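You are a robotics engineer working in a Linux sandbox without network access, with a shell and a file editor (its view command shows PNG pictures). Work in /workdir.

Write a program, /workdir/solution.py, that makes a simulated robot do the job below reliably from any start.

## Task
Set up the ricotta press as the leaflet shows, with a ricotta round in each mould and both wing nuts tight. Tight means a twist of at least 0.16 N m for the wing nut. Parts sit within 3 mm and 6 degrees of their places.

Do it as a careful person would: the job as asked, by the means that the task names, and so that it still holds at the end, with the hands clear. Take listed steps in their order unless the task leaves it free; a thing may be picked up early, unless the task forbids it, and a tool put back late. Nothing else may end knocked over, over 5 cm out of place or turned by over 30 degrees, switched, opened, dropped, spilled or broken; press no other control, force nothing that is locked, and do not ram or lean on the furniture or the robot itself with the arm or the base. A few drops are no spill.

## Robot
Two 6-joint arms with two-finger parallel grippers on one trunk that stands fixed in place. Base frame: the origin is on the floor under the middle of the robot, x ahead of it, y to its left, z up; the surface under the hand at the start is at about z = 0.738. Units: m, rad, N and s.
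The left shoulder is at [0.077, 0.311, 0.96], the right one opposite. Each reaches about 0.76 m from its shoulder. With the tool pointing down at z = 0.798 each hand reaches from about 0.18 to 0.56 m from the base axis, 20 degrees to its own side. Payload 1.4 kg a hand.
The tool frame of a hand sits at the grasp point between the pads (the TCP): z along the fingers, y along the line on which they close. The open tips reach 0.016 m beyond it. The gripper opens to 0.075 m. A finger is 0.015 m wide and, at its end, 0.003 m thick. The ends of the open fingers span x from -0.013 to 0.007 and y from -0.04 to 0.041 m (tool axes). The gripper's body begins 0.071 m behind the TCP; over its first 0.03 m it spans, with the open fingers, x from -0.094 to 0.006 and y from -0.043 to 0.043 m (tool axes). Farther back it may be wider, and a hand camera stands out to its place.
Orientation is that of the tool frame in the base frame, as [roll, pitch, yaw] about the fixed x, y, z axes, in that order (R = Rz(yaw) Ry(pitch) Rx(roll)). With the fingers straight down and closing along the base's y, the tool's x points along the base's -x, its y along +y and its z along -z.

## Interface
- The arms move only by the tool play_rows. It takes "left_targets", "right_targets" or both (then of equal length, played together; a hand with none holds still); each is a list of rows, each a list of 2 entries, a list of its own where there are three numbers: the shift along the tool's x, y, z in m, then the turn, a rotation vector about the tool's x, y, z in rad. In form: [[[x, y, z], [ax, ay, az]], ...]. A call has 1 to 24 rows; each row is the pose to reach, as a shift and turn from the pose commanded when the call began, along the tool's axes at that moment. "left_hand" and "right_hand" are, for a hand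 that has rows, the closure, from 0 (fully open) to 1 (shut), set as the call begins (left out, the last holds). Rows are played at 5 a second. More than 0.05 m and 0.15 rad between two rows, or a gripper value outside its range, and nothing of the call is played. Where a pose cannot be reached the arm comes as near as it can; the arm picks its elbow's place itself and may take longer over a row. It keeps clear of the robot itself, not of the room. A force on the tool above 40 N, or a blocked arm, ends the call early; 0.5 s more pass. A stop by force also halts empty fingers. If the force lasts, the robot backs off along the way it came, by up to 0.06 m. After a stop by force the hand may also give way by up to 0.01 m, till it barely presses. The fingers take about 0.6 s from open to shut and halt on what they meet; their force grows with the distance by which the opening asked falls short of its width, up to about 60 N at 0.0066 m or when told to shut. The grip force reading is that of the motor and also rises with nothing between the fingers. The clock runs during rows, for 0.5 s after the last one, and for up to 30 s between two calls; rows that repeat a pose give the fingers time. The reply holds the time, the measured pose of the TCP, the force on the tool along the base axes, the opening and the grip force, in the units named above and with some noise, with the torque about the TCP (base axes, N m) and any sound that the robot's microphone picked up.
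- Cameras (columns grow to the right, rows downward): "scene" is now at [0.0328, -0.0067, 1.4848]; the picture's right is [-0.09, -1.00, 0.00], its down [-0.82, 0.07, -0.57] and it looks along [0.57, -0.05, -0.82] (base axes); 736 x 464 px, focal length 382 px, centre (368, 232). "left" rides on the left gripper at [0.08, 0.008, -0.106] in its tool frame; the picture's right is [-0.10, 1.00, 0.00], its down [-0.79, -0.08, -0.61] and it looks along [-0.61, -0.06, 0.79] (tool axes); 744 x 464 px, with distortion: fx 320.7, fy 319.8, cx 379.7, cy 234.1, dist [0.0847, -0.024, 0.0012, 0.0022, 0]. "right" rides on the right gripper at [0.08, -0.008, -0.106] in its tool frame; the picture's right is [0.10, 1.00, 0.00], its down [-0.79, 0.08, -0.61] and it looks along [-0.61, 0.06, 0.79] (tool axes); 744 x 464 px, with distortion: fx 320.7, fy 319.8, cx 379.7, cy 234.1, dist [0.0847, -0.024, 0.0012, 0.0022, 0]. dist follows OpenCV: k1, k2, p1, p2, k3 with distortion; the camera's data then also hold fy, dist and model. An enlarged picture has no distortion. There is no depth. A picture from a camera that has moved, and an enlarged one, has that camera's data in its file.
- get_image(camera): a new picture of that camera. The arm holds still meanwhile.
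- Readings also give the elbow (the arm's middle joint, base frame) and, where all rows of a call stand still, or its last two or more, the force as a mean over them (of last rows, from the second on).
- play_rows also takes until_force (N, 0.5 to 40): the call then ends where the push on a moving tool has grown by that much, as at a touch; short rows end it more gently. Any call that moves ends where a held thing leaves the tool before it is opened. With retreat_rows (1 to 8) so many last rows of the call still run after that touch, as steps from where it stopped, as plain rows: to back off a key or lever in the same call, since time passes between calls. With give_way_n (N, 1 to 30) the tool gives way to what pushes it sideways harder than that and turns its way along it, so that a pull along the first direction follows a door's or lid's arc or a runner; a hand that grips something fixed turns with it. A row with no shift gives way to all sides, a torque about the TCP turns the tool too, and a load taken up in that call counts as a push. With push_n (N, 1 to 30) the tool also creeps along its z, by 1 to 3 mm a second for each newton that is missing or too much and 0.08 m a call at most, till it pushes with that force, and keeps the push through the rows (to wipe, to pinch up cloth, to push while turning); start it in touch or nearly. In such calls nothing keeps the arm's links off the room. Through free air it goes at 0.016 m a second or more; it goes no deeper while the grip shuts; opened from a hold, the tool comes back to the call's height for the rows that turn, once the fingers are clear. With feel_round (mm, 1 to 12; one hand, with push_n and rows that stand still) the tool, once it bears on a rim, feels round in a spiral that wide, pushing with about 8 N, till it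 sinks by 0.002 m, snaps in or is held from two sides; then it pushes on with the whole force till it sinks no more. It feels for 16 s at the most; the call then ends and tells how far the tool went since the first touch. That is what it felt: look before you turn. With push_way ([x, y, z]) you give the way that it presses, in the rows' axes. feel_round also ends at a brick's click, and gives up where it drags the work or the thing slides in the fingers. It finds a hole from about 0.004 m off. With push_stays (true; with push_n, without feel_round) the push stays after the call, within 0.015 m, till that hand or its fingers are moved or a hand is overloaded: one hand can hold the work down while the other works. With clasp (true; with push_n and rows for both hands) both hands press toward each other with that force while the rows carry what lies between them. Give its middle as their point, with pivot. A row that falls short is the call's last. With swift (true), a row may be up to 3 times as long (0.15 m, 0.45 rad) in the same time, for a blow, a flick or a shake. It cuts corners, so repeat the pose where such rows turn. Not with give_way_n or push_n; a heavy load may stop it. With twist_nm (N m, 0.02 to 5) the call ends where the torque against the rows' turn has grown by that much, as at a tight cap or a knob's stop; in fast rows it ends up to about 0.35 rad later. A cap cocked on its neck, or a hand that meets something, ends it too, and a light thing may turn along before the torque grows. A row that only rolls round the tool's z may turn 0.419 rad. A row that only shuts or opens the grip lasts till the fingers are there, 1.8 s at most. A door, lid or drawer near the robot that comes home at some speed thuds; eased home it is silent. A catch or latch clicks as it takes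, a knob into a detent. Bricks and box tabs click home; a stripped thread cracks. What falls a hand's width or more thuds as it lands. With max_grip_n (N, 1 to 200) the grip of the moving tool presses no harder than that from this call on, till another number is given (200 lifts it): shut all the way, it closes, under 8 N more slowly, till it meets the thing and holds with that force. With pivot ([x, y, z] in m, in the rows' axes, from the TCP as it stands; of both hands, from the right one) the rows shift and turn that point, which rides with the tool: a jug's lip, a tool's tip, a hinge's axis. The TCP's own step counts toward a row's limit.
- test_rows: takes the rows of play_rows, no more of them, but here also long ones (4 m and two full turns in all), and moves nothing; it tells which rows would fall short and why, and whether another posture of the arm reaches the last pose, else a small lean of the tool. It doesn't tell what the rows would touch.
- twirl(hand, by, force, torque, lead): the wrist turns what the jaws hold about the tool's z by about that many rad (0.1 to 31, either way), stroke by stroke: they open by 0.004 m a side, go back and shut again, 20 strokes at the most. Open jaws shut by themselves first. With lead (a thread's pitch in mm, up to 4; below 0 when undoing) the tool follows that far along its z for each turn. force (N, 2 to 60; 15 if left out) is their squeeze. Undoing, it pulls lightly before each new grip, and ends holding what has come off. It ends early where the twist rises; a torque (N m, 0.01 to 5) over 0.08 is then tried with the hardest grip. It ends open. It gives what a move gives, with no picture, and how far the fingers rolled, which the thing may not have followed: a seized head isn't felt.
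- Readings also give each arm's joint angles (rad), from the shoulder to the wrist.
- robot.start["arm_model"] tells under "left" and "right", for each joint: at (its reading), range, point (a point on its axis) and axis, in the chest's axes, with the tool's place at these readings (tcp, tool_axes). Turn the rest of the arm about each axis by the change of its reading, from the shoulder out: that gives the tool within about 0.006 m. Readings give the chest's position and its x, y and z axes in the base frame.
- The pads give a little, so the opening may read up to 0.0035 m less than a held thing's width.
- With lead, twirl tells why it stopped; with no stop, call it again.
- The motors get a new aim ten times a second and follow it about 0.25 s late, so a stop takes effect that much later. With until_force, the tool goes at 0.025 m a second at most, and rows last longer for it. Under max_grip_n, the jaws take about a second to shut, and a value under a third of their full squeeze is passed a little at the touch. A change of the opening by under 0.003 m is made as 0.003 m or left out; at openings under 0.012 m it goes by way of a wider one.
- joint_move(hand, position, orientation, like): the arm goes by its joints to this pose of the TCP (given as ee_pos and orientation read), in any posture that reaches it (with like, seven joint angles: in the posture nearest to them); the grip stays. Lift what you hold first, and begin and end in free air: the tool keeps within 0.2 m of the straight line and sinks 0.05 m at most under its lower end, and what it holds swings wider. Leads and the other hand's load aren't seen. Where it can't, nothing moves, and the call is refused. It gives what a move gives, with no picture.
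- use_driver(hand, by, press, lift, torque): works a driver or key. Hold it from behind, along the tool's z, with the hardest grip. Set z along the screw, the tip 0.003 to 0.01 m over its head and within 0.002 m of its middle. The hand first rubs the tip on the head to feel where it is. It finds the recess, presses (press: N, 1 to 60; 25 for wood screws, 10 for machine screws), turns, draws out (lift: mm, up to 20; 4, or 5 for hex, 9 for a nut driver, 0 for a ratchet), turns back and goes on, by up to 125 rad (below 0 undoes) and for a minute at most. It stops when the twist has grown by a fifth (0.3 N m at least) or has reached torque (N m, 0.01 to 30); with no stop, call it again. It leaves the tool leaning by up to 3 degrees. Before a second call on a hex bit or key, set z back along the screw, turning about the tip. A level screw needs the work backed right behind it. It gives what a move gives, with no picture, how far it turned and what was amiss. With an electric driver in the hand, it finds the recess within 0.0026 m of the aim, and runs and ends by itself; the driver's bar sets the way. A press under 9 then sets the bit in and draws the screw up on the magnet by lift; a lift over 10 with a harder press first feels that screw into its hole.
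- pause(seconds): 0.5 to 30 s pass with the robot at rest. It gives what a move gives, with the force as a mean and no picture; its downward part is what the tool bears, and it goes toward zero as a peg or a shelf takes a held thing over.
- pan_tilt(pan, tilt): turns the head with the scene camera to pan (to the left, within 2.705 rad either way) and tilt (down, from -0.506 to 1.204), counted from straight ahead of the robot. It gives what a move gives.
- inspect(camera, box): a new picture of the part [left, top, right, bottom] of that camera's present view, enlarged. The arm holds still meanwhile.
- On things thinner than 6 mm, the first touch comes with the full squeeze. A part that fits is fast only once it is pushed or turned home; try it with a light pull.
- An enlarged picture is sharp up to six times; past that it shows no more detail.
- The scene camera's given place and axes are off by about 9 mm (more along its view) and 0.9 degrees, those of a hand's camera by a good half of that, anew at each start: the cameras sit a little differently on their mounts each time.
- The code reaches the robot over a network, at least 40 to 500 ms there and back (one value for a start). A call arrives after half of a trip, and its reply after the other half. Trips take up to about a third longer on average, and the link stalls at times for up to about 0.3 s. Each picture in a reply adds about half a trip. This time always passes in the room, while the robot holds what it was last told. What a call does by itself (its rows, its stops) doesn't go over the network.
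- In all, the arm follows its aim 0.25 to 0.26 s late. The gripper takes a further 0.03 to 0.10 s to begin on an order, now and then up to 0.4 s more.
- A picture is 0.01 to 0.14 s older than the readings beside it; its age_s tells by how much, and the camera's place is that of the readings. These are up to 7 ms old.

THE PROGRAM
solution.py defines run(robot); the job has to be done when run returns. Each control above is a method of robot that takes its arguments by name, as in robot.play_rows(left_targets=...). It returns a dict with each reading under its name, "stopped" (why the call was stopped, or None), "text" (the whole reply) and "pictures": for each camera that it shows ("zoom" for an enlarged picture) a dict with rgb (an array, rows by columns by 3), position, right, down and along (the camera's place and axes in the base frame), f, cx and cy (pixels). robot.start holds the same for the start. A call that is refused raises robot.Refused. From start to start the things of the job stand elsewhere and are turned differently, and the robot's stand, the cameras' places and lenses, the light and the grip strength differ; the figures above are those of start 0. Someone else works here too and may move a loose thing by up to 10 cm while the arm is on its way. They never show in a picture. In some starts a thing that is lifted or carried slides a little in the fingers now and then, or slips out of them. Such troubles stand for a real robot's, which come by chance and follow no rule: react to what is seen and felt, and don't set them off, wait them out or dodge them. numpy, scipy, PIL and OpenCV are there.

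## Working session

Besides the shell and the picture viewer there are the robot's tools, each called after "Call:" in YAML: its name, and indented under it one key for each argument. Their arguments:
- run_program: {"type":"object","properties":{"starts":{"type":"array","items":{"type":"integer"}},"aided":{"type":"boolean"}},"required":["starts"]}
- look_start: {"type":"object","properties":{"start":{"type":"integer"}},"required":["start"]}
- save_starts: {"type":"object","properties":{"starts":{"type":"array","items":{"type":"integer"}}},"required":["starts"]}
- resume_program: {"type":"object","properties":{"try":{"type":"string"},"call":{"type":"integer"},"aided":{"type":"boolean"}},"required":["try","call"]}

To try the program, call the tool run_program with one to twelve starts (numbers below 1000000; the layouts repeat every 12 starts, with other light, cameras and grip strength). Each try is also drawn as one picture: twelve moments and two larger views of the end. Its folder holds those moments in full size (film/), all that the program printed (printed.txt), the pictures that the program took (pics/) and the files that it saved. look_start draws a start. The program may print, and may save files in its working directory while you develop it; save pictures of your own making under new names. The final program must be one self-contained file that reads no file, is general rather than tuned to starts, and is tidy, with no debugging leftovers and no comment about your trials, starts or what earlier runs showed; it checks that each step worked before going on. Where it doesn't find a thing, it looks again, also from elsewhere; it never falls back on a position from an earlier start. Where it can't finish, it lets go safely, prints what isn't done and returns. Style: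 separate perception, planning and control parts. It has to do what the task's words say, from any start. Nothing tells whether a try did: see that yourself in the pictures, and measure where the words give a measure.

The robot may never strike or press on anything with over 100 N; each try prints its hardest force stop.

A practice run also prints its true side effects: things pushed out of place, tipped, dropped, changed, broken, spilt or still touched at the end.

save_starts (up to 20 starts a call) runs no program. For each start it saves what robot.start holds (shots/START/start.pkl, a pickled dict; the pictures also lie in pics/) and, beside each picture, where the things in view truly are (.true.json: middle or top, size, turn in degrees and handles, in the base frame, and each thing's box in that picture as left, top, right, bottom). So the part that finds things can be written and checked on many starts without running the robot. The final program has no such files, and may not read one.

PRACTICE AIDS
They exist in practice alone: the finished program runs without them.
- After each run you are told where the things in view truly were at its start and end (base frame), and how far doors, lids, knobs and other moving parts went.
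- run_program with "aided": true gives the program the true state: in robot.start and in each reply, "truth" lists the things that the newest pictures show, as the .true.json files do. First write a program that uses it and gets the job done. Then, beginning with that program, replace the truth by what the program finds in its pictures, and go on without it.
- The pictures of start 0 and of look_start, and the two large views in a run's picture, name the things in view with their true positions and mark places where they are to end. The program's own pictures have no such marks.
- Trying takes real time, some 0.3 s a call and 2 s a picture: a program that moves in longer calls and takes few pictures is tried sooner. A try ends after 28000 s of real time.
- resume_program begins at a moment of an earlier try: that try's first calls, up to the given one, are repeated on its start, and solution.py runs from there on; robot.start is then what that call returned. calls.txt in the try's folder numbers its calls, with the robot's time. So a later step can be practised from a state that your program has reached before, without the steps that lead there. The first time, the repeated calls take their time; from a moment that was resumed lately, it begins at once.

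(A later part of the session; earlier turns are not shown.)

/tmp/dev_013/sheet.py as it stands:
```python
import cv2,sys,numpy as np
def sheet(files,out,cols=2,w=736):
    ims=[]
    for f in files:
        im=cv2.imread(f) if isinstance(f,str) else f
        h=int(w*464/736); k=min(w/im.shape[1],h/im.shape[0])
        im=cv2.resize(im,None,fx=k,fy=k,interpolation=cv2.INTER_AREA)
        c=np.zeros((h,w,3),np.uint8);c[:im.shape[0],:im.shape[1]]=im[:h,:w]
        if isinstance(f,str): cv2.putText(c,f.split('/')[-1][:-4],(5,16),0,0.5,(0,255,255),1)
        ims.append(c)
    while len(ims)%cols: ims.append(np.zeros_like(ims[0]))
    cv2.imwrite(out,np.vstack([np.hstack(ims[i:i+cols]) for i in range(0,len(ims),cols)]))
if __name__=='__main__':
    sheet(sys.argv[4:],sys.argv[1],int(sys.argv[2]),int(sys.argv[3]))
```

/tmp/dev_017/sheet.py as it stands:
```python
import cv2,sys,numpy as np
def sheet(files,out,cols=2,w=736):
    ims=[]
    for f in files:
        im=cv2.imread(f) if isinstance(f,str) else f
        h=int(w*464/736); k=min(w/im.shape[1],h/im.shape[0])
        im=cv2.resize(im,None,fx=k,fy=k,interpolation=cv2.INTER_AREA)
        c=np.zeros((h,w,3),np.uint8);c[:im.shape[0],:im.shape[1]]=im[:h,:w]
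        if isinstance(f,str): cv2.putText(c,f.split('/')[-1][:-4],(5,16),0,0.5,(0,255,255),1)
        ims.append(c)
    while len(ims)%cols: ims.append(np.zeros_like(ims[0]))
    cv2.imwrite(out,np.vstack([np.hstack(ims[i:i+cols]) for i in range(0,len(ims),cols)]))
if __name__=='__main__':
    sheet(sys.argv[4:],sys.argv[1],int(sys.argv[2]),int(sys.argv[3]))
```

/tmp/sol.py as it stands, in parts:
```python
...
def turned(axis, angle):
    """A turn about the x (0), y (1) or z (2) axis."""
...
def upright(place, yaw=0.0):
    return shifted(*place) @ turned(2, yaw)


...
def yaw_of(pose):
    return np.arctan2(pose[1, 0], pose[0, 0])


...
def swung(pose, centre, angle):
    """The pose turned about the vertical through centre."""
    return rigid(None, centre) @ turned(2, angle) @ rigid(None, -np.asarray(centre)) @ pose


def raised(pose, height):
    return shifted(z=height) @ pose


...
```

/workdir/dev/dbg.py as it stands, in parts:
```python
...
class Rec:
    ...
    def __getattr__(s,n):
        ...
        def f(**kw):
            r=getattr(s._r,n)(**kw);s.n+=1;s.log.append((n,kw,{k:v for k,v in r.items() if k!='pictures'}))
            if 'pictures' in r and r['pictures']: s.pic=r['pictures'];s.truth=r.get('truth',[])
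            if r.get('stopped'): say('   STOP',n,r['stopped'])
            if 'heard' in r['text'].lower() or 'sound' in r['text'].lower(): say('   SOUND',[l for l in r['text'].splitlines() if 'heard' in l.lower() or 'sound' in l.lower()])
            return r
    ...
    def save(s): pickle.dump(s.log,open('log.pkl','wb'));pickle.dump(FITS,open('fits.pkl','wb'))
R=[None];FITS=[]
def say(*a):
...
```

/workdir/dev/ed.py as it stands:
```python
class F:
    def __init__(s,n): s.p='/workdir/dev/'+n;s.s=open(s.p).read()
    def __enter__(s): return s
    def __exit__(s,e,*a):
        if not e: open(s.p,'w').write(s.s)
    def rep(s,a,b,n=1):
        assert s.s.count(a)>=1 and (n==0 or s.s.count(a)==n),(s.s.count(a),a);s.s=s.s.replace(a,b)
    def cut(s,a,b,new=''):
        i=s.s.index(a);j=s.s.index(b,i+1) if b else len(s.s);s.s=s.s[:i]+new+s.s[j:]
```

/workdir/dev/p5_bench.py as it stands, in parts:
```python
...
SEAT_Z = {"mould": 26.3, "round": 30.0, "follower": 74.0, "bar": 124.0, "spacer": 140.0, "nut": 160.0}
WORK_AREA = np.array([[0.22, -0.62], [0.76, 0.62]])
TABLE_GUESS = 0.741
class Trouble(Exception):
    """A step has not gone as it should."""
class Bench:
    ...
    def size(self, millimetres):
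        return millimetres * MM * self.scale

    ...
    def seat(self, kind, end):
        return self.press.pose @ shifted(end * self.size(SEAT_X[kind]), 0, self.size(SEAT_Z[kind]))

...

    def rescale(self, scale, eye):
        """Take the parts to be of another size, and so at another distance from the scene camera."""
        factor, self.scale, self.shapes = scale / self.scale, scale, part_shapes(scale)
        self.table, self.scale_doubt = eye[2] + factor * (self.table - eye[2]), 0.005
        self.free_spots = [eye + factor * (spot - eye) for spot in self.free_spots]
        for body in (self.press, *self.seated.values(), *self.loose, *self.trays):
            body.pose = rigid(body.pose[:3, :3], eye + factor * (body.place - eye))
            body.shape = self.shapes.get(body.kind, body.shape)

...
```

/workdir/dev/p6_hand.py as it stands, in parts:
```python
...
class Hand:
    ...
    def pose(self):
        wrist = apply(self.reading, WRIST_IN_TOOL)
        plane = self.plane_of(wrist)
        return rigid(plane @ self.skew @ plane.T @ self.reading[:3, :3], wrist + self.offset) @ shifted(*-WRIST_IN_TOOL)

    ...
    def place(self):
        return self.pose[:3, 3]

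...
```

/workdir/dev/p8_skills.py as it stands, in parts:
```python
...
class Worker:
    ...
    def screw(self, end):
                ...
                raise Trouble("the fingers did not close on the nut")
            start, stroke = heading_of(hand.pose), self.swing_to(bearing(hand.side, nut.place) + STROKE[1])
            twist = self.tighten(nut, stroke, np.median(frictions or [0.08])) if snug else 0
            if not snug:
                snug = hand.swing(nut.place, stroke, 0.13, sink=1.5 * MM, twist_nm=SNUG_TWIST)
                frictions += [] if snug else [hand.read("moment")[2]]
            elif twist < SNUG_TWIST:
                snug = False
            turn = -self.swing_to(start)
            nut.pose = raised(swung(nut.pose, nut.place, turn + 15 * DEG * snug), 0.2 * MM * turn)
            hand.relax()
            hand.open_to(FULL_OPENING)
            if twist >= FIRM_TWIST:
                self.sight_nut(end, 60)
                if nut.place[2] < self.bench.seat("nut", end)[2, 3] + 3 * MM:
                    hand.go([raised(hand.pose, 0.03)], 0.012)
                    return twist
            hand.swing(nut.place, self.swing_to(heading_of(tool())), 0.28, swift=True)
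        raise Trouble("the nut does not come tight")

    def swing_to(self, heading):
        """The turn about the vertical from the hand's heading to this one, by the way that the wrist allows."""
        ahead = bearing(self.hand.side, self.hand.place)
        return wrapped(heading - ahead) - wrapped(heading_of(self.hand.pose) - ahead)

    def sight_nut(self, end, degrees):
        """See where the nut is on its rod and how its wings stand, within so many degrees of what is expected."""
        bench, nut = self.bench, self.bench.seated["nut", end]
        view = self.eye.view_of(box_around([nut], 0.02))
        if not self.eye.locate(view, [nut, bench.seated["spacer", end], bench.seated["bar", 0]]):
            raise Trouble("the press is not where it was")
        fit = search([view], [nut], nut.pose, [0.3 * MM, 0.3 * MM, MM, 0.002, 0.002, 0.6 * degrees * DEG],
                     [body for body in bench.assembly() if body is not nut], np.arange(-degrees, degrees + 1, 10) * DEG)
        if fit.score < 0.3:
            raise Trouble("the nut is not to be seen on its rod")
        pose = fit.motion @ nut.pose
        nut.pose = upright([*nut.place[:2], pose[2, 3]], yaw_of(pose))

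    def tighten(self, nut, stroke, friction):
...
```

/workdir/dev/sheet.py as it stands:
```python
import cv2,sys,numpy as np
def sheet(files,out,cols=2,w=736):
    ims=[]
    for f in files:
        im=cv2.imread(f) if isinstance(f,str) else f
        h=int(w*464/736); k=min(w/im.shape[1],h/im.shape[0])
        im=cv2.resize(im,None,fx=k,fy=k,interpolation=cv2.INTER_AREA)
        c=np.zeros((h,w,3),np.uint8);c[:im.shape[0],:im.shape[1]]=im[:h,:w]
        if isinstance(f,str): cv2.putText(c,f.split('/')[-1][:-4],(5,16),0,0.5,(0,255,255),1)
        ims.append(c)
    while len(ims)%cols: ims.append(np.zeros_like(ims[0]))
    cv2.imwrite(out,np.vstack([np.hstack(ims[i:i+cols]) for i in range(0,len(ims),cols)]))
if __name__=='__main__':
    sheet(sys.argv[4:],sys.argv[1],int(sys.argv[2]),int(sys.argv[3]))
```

```bash
cd /workdir/runs/024_start135; grep -n "TROUBLE\|judge \|screwed\|>> screw" dbg.txt | head -18 | cut -c1-200; grep -n "nut z/s" dbg.txt | head -44 | cut -c1-130
```

```text
54: 128    judge mould seated [-40.   -0.1  26.3] 0 true [([-41.0, 7.0, 26.0], 0)]
84: 168    judge mould seated [39.9 -0.3 26.3] 0 true [([-41.0, 7.0, 26.0], 0), ([40.0, 6.0, 26.0], 0)]
114: 211    judge round seated [-41.9  -1.   30. ] 0 true [([-42.0, 6.0, 30.0], 0)]
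144: 255    judge round seated [39.8  0.4 30. ] 0 true [([40.0, 7.0, 30.0], 0), ([-42.0, 6.0, 30.0], 0)]
174: 294    judge follower seated [-41.1  -1.   74. ] 0 true [([-42.0, 6.0, 74.0], 0)]
205: 337    judge follower seated [40.2 -0.7 74. ] 0 true [([40.0, 6.0, 74.0], 0), ([-42.0, 6.0, 74.0], 0)]
236: 388    judge bar seated [  0.7  -0.  124. ] 0 true [([0.0, 7.0, 124.0], 0)]
267: 433    judge spacer seated [ 99.5   0.3 140. ] 0 true [([99.0, 7.0, 140.0], 0)]
298: 477    judge spacer seated [-99.6  -0.1 140. ] 0 true [([-100.0, 7.0, 140.0], 0), ([99.0, 7.0, 140.0], 0)]
329: 519    judge nut seated [ 99.9  -0.  168. ] 0 true [([99.0, 7.0, 169.0], 0)]
360: 557    judge nut seated [-100.    -0.2  168. ] 0 true [([-101.0, 7.0, 169.0], 0), ([99.0, 7.0, 169.0], 0)]
361: 557 >> screw -1
654: 889 TROUBLE the nut does not come tight ['work', 'tighten', 'screw']
660: 897 >> screw -1
960:1204 TROUBLE the press is not where it was ['work', 'tighten', 'screw', 'sight_nut']
966:1212 >> screw -1
995:1244    screwed -1 0.34
996:1245 >> screw 1
368: 563    nut z/s 168.2 -146 [(0.934, -147.0), (0.934, -126.0)] [('press', [0.382, 0.017, 0.836], 93.0, 0)]
374: 571    nut z/s 168.3 124 [(0.934, 124.0), (0.934, -126.0)] [('press', [0.382, 0.017, 0.836], 93.0, 0)]
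380: 580    nut z/s 168.2 -55 [(0.933, -55.0), (0.934, -126.0)] [('press', [0.382, 0.017, 0.836], 93.0, 0)]
386: 589    nut z/s 168.1 125 [(0.933, 126.0), (0.934, -126.0)] [('press', [0.382, 0.017, 0.836], 93.0, 0)]
392: 598    nut z/s 168.0 -55 [(0.932, -54.0), (0.934, -126.0)] [('press', [0.382, 0.017, 0.836], 93.0, 0)]
398: 607    nut z/s 167.8 125 [(0.931, 126.0), (0.934, -126.0)] [('press', [0.382, 0.016, 0.836], 93.0, 0)]
404: 616    nut z/s 167.6 -54 [(0.931, -54.0), (0.934, -126.0)] [('press', [0.382, 0.016, 0.836], 93.0, 0)]
410: 625    nut z/s 167.4 124 [(0.93, 125.0), (0.934, -126.0)] [('press', [0.382, 0.017, 0.836], 93.0, 0)]
416: 634    nut z/s 167.3 -54 [(0.929, -54.0), (0.934, -126.0)] [('press', [0.382, 0.017, 0.836], 93.0, 0)]
422: 643    nut z/s 167.1 126 [(0.929, 126.0), (0.934, -126.0)] [('press', [0.382, 0.017, 0.836], 93.0, 0)]
428: 652    nut z/s 166.9 -54 [(0.928, -54.0), (0.934, -126.0)] [('press', [0.382, 0.017, 0.836], 93.0, 0)]
434: 661    nut z/s 166.7 125 [(0.927, 125.0), (0.934, -126.0)] [('press', [0.382, 0.017, 0.836], 93.0, 0)]
440: 670    nut z/s 166.6 -54 [(0.927, -54.0), (0.934, -126.0)] [('press', [0.382, 0.017, 0.836], 93.0, 0)]
446: 679    nut z/s 166.0 125 [(0.926, 124.0), (0.934, -126.0)] [('press', [0.382, 0.017, 0.836], 93.0, 0)]
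453: 687    nut z/s 165.8 68 [(0.926, 69.0), (0.934, -126.0)] [('press', [0.382, 0.017, 0.836], 93.0, 0)]
480: 716    nut z/s 165.8 53 [(0.926, 51.0), (0.934, -126.0)] [('press', [0.382, 0.017, 0.836], 93.0, 0)]
484: 718    nut z/s 165.8 53 [(0.926, 51.0), (0.934, -126.0)] [('press', [0.382, 0.017, 0.836], 93.0, 0)]
497: 733    nut z/s 165.6 51 [(0.926, 51.0), (0.934, -126.0)] [('press', [0.382, 0.017, 0.836], 93.0, 0)]
501: 735    nut z/s 165.6 53 [(0.926, 51.0), (0.934, -126.0)] [('press', [0.382, 0.017, 0.836], 93.0, 0)]
518: 754    nut z/s 165.5 53 [(0.926, 51.0), (0.934, -126.0)] [('press', [0.382, 0.016, 0.836], 93.0, 0)]
522: 756    nut z/s 165.8 53 [(0.926, 51.0), (0.934, -126.0)] [('press', [0.382, 0.016, 0.836], 93.0, 0)]
547: 783    nut z/s 165.7 53 [(0.926, 51.0), (0.934, -126.0)] [('press', [0.382, 0.016, 0.836], 93.0, 0)]
551: 785    nut z/s 165.9 53 [(0.926, 51.0), (0.934, -126.0)] [('press', [0.382, 0.016, 0.836], 93.0, 0)]
564: 800    nut z/s 165.9 53 [(0.926, 51.0), (0.934, -126.0)] [('press', [0.382, 0.016, 0.836], 93.0, 0)]
568: 802    nut z/s 166.1 53 [(0.926, 51.0), (0.934, -126.0)] [('press', [0.382, 0.016, 0.836], 93.0, 0)]
583: 819    nut z/s 166.1 53 [(0.926, 51.0), (0.934, -126.0)] [('press', [0.382, 0.016, 0.836], 93.0, 0)]
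587: 821    nut z/s 166.3 53 [(0.926, 51.0), (0.934, -126.0)] [('press', [0.382, 0.016, 0.836], 93.0, 0)]
601: 837    nut z/s 166.2 53 [(0.926, 51.0), (0.934, -126.0)] [('press', [0.382, 0.016, 0.836], 93.0, 0)]
605: 839    nut z/s 166.4 53 [(0.926, 51.0), (0.934, -126.0)] [('press', [0.382, 0.016, 0.836], 93.0, 0)]
617: 853    nut z/s 166.4 53 [(0.926, 51.0), (0.934, -126.0)] [('press', [0.382, 0.016, 0.836], 93.0, 0)]
621: 855    nut z/s 166.6 53 [(0.926, 51.0), (0.934, -126.0)] [('press', [0.382, 0.016, 0.836], 93.0, 0)]
635: 871    nut z/s 166.4 53 [(0.926, 51.0), (0.934, -126.0)] [('press', [0.382, 0.016, 0.836], 93.0, 0)]
639: 873    nut z/s 166.5 53 [(0.926, 51.0), (0.934, -126.0)] [('press', [0.382, 0.016, 0.836], 93.0, 0)]
652: 888    nut z/s 166.3 53 [(0.926, 51.0), (0.934, -126.0)] [('press', [0.382, 0.016, 0.836], 93.0, 0)]
668: 905    nut z/s 166.3 52 [(0.926, 51.0), (0.934, -126.0)] [('press', [0.382, 0.016, 0.836], 93.0, 0)]
675: 913    nut z/s 166.1 51 [(0.926, 51.0), (0.934, -126.0)] [('press', [0.382, 0.016, 0.836], 93.0, 0)]
685: 925    nut z/s 166.0 52 [(0.926, 51.0), (0.934, -126.0)] [('press', [0.382, 0.016, 0.836], 93.0, 0)]
689: 927    nut z/s 166.2 52 [(0.926, 51.0), (0.934, -126.0)] [('press', [0.382, 0.016, 0.836], 93.0, 0)]
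701: 942    nut z/s 166.3 52 [(0.926, 51.0), (0.934, -126.0)] [('press', [0.382, 0.016, 0.836], 93.0, 0)]
705: 944    nut z/s 166.3 53 [(0.926, 51.0), (0.934, -126.0)] [('press', [0.382, 0.016, 0.836], 93.0, 0)]
717: 958    nut z/s 166.4 51 [(0.926, 51.0), (0.934, -126.0)] [('press', [0.382, 0.016, 0.836], 93.0, 0)]
721: 960    nut z/s 166.6 52 [(0.926, 51.0), (0.934, -126.0)] [('press', [0.382, 0.016, 0.836], 93.0, 0)]
733: 974    nut z/s 166.6 53 [(0.926, 51.0), (0.934, -126.0)] [('press', [0.382, 0.016, 0.836], 93.0, 0)]
737: 976    nut z/s 166.9 53 [(0.926, 51.0), (0.934, -126.0)] [('press', [0.382, 0.016, 0.836], 93.0, 0)]
```

```bash
cd /workdir/runs/024_start135; sed -n '361,392p;446,484p' dbg.txt | cut -c1-130; python3 ../../dev/sheet.py /tmp/s.jpg 2 736 fit/0563.jpg fit/0589.jpg fit/0643.jpg fit/0679.jpg
```

```text
 557 >> screw -1
 558 >> approach_press
 560    settle [ 0.3  1.1 -0.1] [ 0.2 -0.2  0.2]
 561    fit locate         press    14 sc 0.54 n 795 cost  0.1 [-1.4  0.5 -0.2] [0.1 0.1 0.1]
 562    settle [-0.9  0.2 -0.2] [0.  0.1 0.1]
 563    fit locate         nut      3 sc 0.67 n 453 cost  0.2 [ 0.2  1.1 -0.6] [0.2 0.3 0.1]
 563    fit sight_nut      nut      1 sc 0.63 n 185 cost  0.2 [-0.1 -0.1  0.2] [-0. -0.  0.]
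 563    nut z/s 168.2 -146 [(0.934, -147.0), (0.934, -126.0)] [('press', [0.382, 0.017, 0.836], 93.0, 0)]
 564    settle [-0.7 -0.2  0.3] [-0.1 -0.1 -0.1]
 567      swing -91 False strain [ 1.6 -0.6 -0.8] -0.8 Mz 0.06 op 18.2
 570      swing 180 False strain [-2.1 -0.2  1.9] 0.3 Mz -0.01 op 74.9
 571    fit locate         nut      3 sc 0.61 n 390 cost  0.3 [ 0.7  1.9 -0.6] [ 0.  -0.9  0.1]
 571    fit sight_nut      nut      1 sc 0.59 n 183 cost  1.9 [ 0.2 -0.3  0.5] [ 0.1  0.  -0.5]
 571    nut z/s 168.3 124 [(0.934, 124.0), (0.934, -126.0)] [('press', [0.382, 0.017, 0.836], 93.0, 0)]
 572    settle [ 1.2 -0.2 -0.1] [0.  0.1 0.1]
 576      swing -180 False strain [ 0.   0.6 -0.9] -1.1 Mz 0.04 op 18.2
 579      swing 180 False strain [-2.9  0.1  1.9] 0.3 Mz -0.04 op 74.9
 580    fit locate         nut      3 sc 0.62 n 397 cost  0.0 [-0.1  0.4 -0.2] [ 0.1 -0.1  0.1]
 580    fit sight_nut      nut      1 sc 0.59 n 184 cost  2.7 [ 0.3 -0.3  0.5] [ 0.1  0.  -0. ]
 580    nut z/s 168.2 -55 [(0.933, -55.0), (0.934, -126.0)] [('press', [0.382, 0.017, 0.836], 93.0, 0)]
 581    settle [-0.1 -0.   0.1] [-0.   0.2 -0. ]
 585      swing -181 False strain [ 0.5  2.6 -1.8] -0.9 Mz 0.05 op 18.2
 588      swing 180 False strain [-2.8 -0.   1.9] 0.3 Mz -0.01 op 74.9
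 589    fit locate         nut      3 sc 0.60 n 405 cost  0.0 [-0.1  0.  -0.6] [0.1 0.1 0. ]
 589    fit sight_nut      nut      1 sc 0.58 n 184 cost  2.8 [ 0.3 -0.4  0.5] [0.  0.  0.4]
 589    nut z/s 168.1 125 [(0.933, 126.0), (0.934, -126.0)] [('press', [0.382, 0.017, 0.836], 93.0, 0)]
 590    settle [-0.1  0.8 -0.1] [ 0.  -0.1  0.2]
 594      swing -181 False strain [ 0.3  1.1 -1.8] -0.9 Mz 0.07 op 18.2
 597      swing 180 False strain [-2.8 -0.3  2.3] 0.2 Mz -0.01 op 74.9
 598    fit locate         nut      3 sc 0.57 n 396 cost  0.0 [ 0.   0.1 -0.7] [0.2 0.2 0. ]
 598    fit sight_nut      nut      1 sc 0.60 n 184 cost  3.3 [ 0.3 -0.4  0.5] [ 0.  -0.   0.9]
 598    nut z/s 168.0 -55 [(0.932, -54.0), (0.934, -126.0)] [('press', [0.382, 0.017, 0.836], 93.0, 0)]
 679    nut z/s 166.0 125 [(0.926, 124.0), (0.934, -126.0)] [('press', [0.382, 0.017, 0.836], 93.0, 0)]
 680    settle [ 0.7 -1.   0.1] [-0.2  0.   0. ]
 683    STOP play_rows stopped in row 10 (right hand): the torque grew by the amount asked; the commanded pose is now the measured
 683      swing -182 True strain [0. 0. 0.] -0.0 Mz -0.12 op 18.2
 686      swing 14 False strain [-2.9  2.2  3.7] 0.0 Mz -0.01 op 74.9
 687    fit locate         nut      3 sc 0.37 n 412 cost  0.2 [-0.6 -0.2 -1.3] [-0.1 -0.5  0.5]
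 687    fit sight_nut      nut      1 sc 0.42 n 183 cost  3.4 [-0.  -0.   0.1] [ -0.2  -0.1 -15.6]
 687    nut z/s 165.8 68 [(0.926, 69.0), (0.934, -126.0)] [('press', [0.382, 0.017, 0.836], 93.0, 0)]
 688    settle [-0.6 -0.2  0.4] [-0.   0.1 -0.7]
 691      swing -4 False strain [-0.9  0.2 -0.1] -1.4 Mz 0.19 op 18.2
 692      swing -4 False strain [-1.   0.1  0. ] -1.6 Mz 0.16 op 18.2
 693      swing -4 False strain [-1.1 -0.   0. ] -1.4 Mz 0.13 op 17.8
 694      swing -4 False strain [-1.2  0.2  0.4] -1.1 Mz 0.13 op 17.8
 695      swing -4 False strain [-1.2  0.3  0.5] -1.5 Mz 0.16 op 17.8
 696      swing -4 False strain [-1.3  0.3  0.5] -2.2 Mz 0.24 op 17.8
 697      swing -1 False strain [-1.3  0.3  0.5] -1.9 Mz 0.22 op 17.8
 698      swing -1 False strain [-1.3  0.4  0.5] -1.9 Mz 0.18 op 17.8
 699      swing -1 False strain [-1.3  0.3  0.6] -2.2 Mz 0.2 op 17.8
 700      swing -1 False strain [-1.3  0.3  0.6] -2.3 Mz 0.24 op 17.8
 701      swing -1 False strain [-1.3  0.7  0.6] -2.4 Mz 0.24 op 17.8
 702      swing -1 False strain [-1.3  0.7  0.6] -2.2 Mz 0.24 op 17.8
 703      swing -1 False strain [-1.3  0.5  0.5] -2.2 Mz 0.27 op 17.8
 704      swing -1 False strain [-1.4  0.6  0.6] -2.4 Mz 0.25 op 17.8
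 705      swing -1 False strain [-1.4  0.7  0.6] -2.3 Mz 0.29 op 17.8
 706      swing -1 False strain [-1.5  0.6  0.5] -2.4 Mz 0.27 op 17.8
 707      swing -1 False strain [-1.5  0.6  0.7] -2.4 Mz 0.26 op 17.8
 708      swing -1 False strain [-1.5  0.7  0.7] -2.4 Mz 0.3 op 17.8
 709      swing -1 False strain [-1.5  0.7  0.7] -2.4 Mz 0.28 op 17.8
 710      swing -1 False strain [-1.5  0.6  0.7] -2.4 Mz 0.25 op 17.8
 711      swing -1 False strain [-1.5  0.6  0.8] -2.5 Mz 0.32 op 17.8
 712      swing -1 False strain [-1.5  0.6  0.8] -2.4 Mz 0.31 op 17.8
 713      swing -1 False strain [-1.5  0.5  0.8] -2.7 Mz 0.35 op 17.8
 716    fit locate         nut      3 sc 0.39 n 417 cost  2.1 [ 0.6 -2.8 -0.9] [-1.5 -1.9 -0. ]
 716    fit sight_nut      nut      1 sc 0.50 n 183 cost  1.6 [-0.1 -0.1  0.1] [-0.   0.1  7.9]
 716    nut z/s 165.8 53 [(0.926, 51.0), (0.934, -126.0)] [('press', [0.382, 0.017, 0.836], 93.0, 0)]
 717      swing 22 False strain [-1.6  1.3  0. ] 0.4 Mz -0.05 op 74.9
 718    fit locate         nut      3 sc 0.40 n 364 cost  0.6 [-1.2  1.3  0.2] [ 0.2  0.7 -0.4]
 718    fit sight_nut      nut      1 sc 0.45 n 184 cost  1.3 [-0. -0. -0.] [-0.1  0.1 -0.1]
 718    nut z/s 165.8 53 [(0.926, 51.0), (0.934, -126.0)] [('press', [0.382, 0.017, 0.836], 93.0, 0)]
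```

View /tmp/s.jpg

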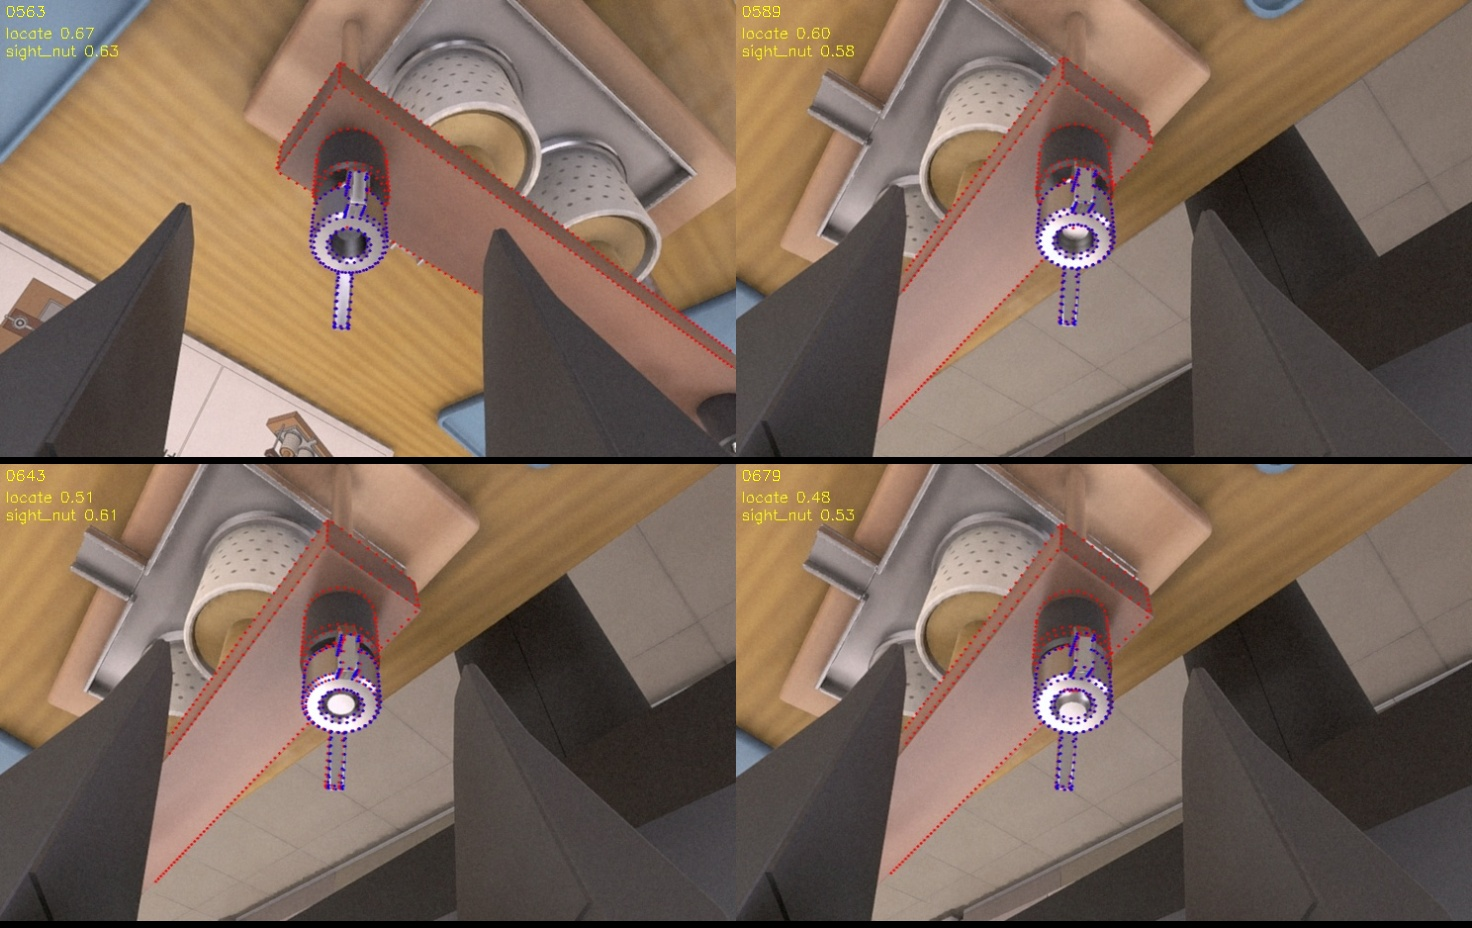

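```bash
cd /workdir/dev; python3 - <<'E'
from ed import F
with F('p8_skills.py') as f:
    f.rep('''            turn = -self.swing_to(start)
            nut.pose = raised(swung(nut.pose, nut.place, turn + 15 * DEG * snug), 0.2 * MM * turn)
''','''            self.bench.turn_nut(end, 15 * DEG * snug - self.swing_to(start))
''')
    f.rep('''                self.sight_nut(end, 60)
                if nut.place[2] < self.bench.seat("nut", end)[2, 3] + 3 * MM:
                    hand.go([raised(hand.pose, 0.03)], 0.012)
                    return twist
''','''                hand.go([raised(hand.pose, 0.03)], 0.012)
                if nut.place[2] > self.bench.seat("nut", end)[2, 3] + 3 * MM:
                    raise Trouble("the nut jams before it is down")
                return twist
''')
    f.rep('''        pose = fit.motion @ nut.pose
        nut.pose = upright([*nut.place[:2], pose[2, 3]], yaw_of(pose))
''','''        bench.turn_nut(end, yaw_of(fit.motion))
''')
    f.rep("See where the nut is on its rod and how its wings stand, within","See how the nut's wings stand, within")
with F('p5_bench.py') as f:
    f.rep('''    def rescale(self''','''    def turn_nut(self, end, angle):
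        """Note that a nut has turned, and so run along its thread."""
        nut = self.seated["nut", end]
        rise = max(self.size(THREAD_PITCH) * angle / (2 * np.pi), self.seat("nut", end)[2, 3] - nut.place[2])
        nut.pose = raised(nut.pose @ turned(2, angle), rise)

    def rescale(self''')
    f.rep("WORK_AREA =","THREAD_PITCH = 1.3\nWORK_AREA =")
with F('dbg.py') as f:
    f.rep("            r=getattr(s._r,n)(**kw);","            if s.n>CAP[0]: raise RuntimeError('dev call cap')\n            r=getattr(s._r,n)(**kw);")
    f.rep("R=[None];","CAP=[1300];R=[None];")
E
rm -rf ../runs/024_start135/pics ../runs/024_start135/fit/[1-4]*; sed -n '1,60p;206,236p' ../runs/024_start135/dbg.txt | cut -c1-150 | grep -v settle
```

```text
   8    calibrate True [-2.4 -3.5  2.   0.6 -0.3 -0.2]
  12    calibrate True [-8.2  2.2  8.  -0.1 -0.1  0.2]
  15    press [439.  17. 741.] 71 scale 1.034 [('press', [0.453, 0.01, 0.836], 71.0, 0)]
  30    parts ['m', 'm', 'r', 'r', 'b', 'f', 'f', 's', 's', 'n', 'n'] 2 127
  30 >> haul 1
  34    fit locate         press    3 sc 0.55 n 584 cost  0.8 [ 8.6 -4.7 12. ] [-0.7  0.3  2. ]
  37    close_in [0.1 0.1 0.5] strain [-0.6  1.1 -6.9]
  50    hauled left [439.  17.] -> [384.   8.] 96
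  52    press [379.  34. 741.] 99 scale 1.034 [('press', [0.393, 0.031, 0.836], 98.0, 0)]
  52 >> haul -1
  56    fit locate         press    3 sc 0.57 n 505 cost  1.1 [ 6.1 -1.4 15. ] [ 0.7 -1.5  1.6]
  60    close_in [1.7 1.2 4.7] strain [ 1.1  0.3 -2.1]
  71    hauled right [379.  34.] -> [370.  18.] 94
  73    press [370.  20. 741.] 93 scale 1.034 [('press', [0.382, 0.017, 0.836], 93.0, 0)]
  74    press [370.  20. 741.] 93 scale 1.034 [('press', [0.382, 0.017, 0.836], 93.0, 0)]
  89    parts ['m', 'm', 'r', 'r', 'b', 'f', 'f', 's', 's', 'n', 'n'] 2 113
  89    truth [('press', [0.382, 0.017, 0.836], 93.0, 0), ('mould', [0.581, 0.341, 0.778], -103.0, 0), ('round', [0.491, 0.362, 0.77], -103.0, 0), ('f
  89 >> work
  89 >> install mould
  89    choose left [572. 341. 744.] lean 0 end -1 [45. 35.]
  89 >> take
  93    fit locate         mould    4 sc 0.31 n 460 cost  0.8 [ 5.5 -1.8 -2.3] [-0.7 -1.1 -0.4]
  93    fit pinpoint       mould    1 sc 0.66 n 261 cost 37.7 [-29.1  -6.6   0.7] [ 0.6 -0.8 -0. ]
  93    fit pinpoint       mould    1 sc 0.66 n 262 cost 43.5 [-29.3  -6.8   0.8] [ 0.4 -0.3  0. ]
  95    fit locate         mould    4 sc 0.51 n 679 cost  0.3 [-1.1 -0.  -0.9] [ 0.1 -0.3  0.2]
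  95    fit pinpoint       mould    1 sc 0.60 n 325 cost  0.0 [ 0.3  0.2 -0.1] [ 0.4 -0.2 -0. ]
  95    fit pinpoint       mould    1 sc 0.60 n 325 cost  3.1 [ 0.2  0.1 -0.1] [ 0.4 -0.2 -0. ]
  98    close_in [-1.3  0.  -1.8] strain [ -6.3   0.9 -13.1]
 100    took mould width 61.4 expected 60.0 true [np.float64(62.0)] grasp [  24.9    0.    43.7  -90.8 -118.9   29.2]
 102    fit weigh_up_grasp mould    1 sc 0.50 n 403 cost  2.9 [ 3.   2.7 -1.6] [ 0.2 -0.1  0. ]
 102    fit weigh_up_grasp mould    1 sc 0.50 n 403 cost  0.8 [ 3.   2.7 -1.6] [ 0.2 -0.1  0. ]
 102 >> put -1
 102 >> approach_press
 105    fit locate         press    3 sc 0.53 n 251 cost  2.7 [-3.8  3.4 -4.9] [-0.3  2.1 -1.5]
 108    fit locate         press    3 sc 0.54 n 273 cost  2.1 [-2.1  0.7 -0.4] [1.3 0.2 1.4]
 110    fit weigh_up_grasp mould    1 sc 0.52 n 403 cost  1.1 [ 0.2  0.2 -0.7] [-0.1  0.2  0.1]
 110    fit weigh_up_grasp mould    1 sc 0.52 n 403 cost  0.3 [ 0.2  0.2 -0.7] [-0.1  0.2  0.1]
 110    fit locate         press    3 sc 0.54 n 465 cost  0.5 [0.4 0.3 0.1] [-0.2 -0.5  0.6]
 123    sink foot-mouth [ 0.2 -0.1 -8. ] z/s 28.0 strain [-2.5  1.8 -8.4] F [-0.2 -0.2  2. ]
 123 >> release -1
 127    fit locate         press    4 sc 0.51 n 436 cost  1.1 [-0.4  1.8  2.3] [ 0.7  1.  -0.9]
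 128    fit judge_seat     mould    1 sc 0.62 n 384 cost  0.5 [ 1.1 -1.3  0.9] [-1.3 -1.1 -0. ]
 128    judge mould seated [-40.   -0.1  26.3] 0 true [([-41.0, 7.0, 26.0], 0)]
 128 >> install mould
 128    choose left [567. 262. 726.] lean 0 end 1 [ 0. 15.]
 128 >> take
 132    fit locate         mould    3 sc 0.62 n 260 cost  1.4 [ 0.9  5.4 -0.3] [ 0.9 -1.7  0. ]
 132    fit pinpoint       mould    1 sc 0.63 n 278 cost  0.0 [ 0.3  0.  -0.2] [ 0.  -0.2 -0. ]
 337 >> install bar
 337    choose right [ 458. -209.  727.] lean 0 end 0 [-12.  10.]
 339 >> take
 343    fit locate         bar      5 sc 0.66 n 236 cost  4.1 [  1.6  10.8 -11.5] [-0.9 -0.3 -0.3]
 343    fit pinpoint       bar      1 sc 0.83 n 193 cost  0.2 [-1.1  0.4  1.4] [1.5 0.1 0. ]
 343    fit pinpoint       bar      1 sc 0.81 n 193 cost  3.2 [-0.7  0.2  0.6] [ 0.3  0.  -0. ]
 345    fit locate         bar      5 sc 0.61 n 339 cost  0.0 [-0.  -0.2 -0.1] [0.1 0.2 0. ]
 345    fit pinpoint       bar      1 sc 0.81 n 149 cost  0.1 [-0.8  0.1  0.7] [-0.   0.4  0. ]
 345    fit pinpoint       bar      1 sc 0.81 n 149 cost  2.1 [-0.7  0.1  0.5] [0.1 0.3 0. ]
 348    close_in [1.4 0.7 1.5] strain [ 0.8 -0.3 -2.1]
 350    took bar width 34.5 expected 33.9 true [np.float64(34.0)] grasp [-51.9   0.   28.4 179.2   0.  -15.1]
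 352    fit weigh_up_grasp bar      1 sc 0.64 n 192 cost  0.4 [ 0.4 -0.7 -0.6] [ 0.1  0.3 -0.1]
 352    fit weigh_up_grasp bar      1 sc 0.64 n 192 cost  0.3 [ 0.4 -0.7 -0.6] [ 0.1  0.3 -0.1]
 352 >> put 0
 352 >> approach_press
 355    fit locate         press    9 sc 0.49 n 259 cost  1.6 [ 0.6  2.5 10.4] [0.6 0.4 0.5]
 358    fit locate         press    9 sc 0.48 n 295 cost  0.3 [ 1.6 -0.3 -0.1] [ 0.2 -0.1 -0.4]
 360    fit weigh_up_grasp bar      1 sc 0.52 n 187 cost  1.0 [-0.6  0.1 -1.5] [-1.  -0.   0.2]
 360    fit weigh_up_grasp bar      1 sc 0.52 n 187 cost  0.2 [-0.6  0.1 -1.5] [-1.   0.1  0.2]
 360    fit locate         press    9 sc 0.49 n 268 cost  0.3 [-0.6  1.1 -0.9] [0. 0. 0.]
 361    fit pinpoint       rod      1 sc 0.52 n 103 cost 17.4 [ 0.2  0.9 -2.9] [ 0.1  0.2 -0. ]
 383    sink foot-mouth [  0.9   0.9 -55.1] z/s 122.6 strain [ -0.2   0.3 -10.4] F [ 0.4 -0.1  3.8]
 383 >> release 0
 387    fit locate         press    10 sc 0.55 n 470 cost  0.1 [2.3 0.3 0.2] [ 0.4 -0.2 -0.2]
 388    fit judge_seat     bar      1 sc 0.65 n 162 cost  0.1 [-0.3 -0.   0.2] [-0.   1.1  0. ]
 388    judge bar seated [  0.7  -0.  124. ] 0 true [([0.0, 7.0, 124.0], 0)]
```

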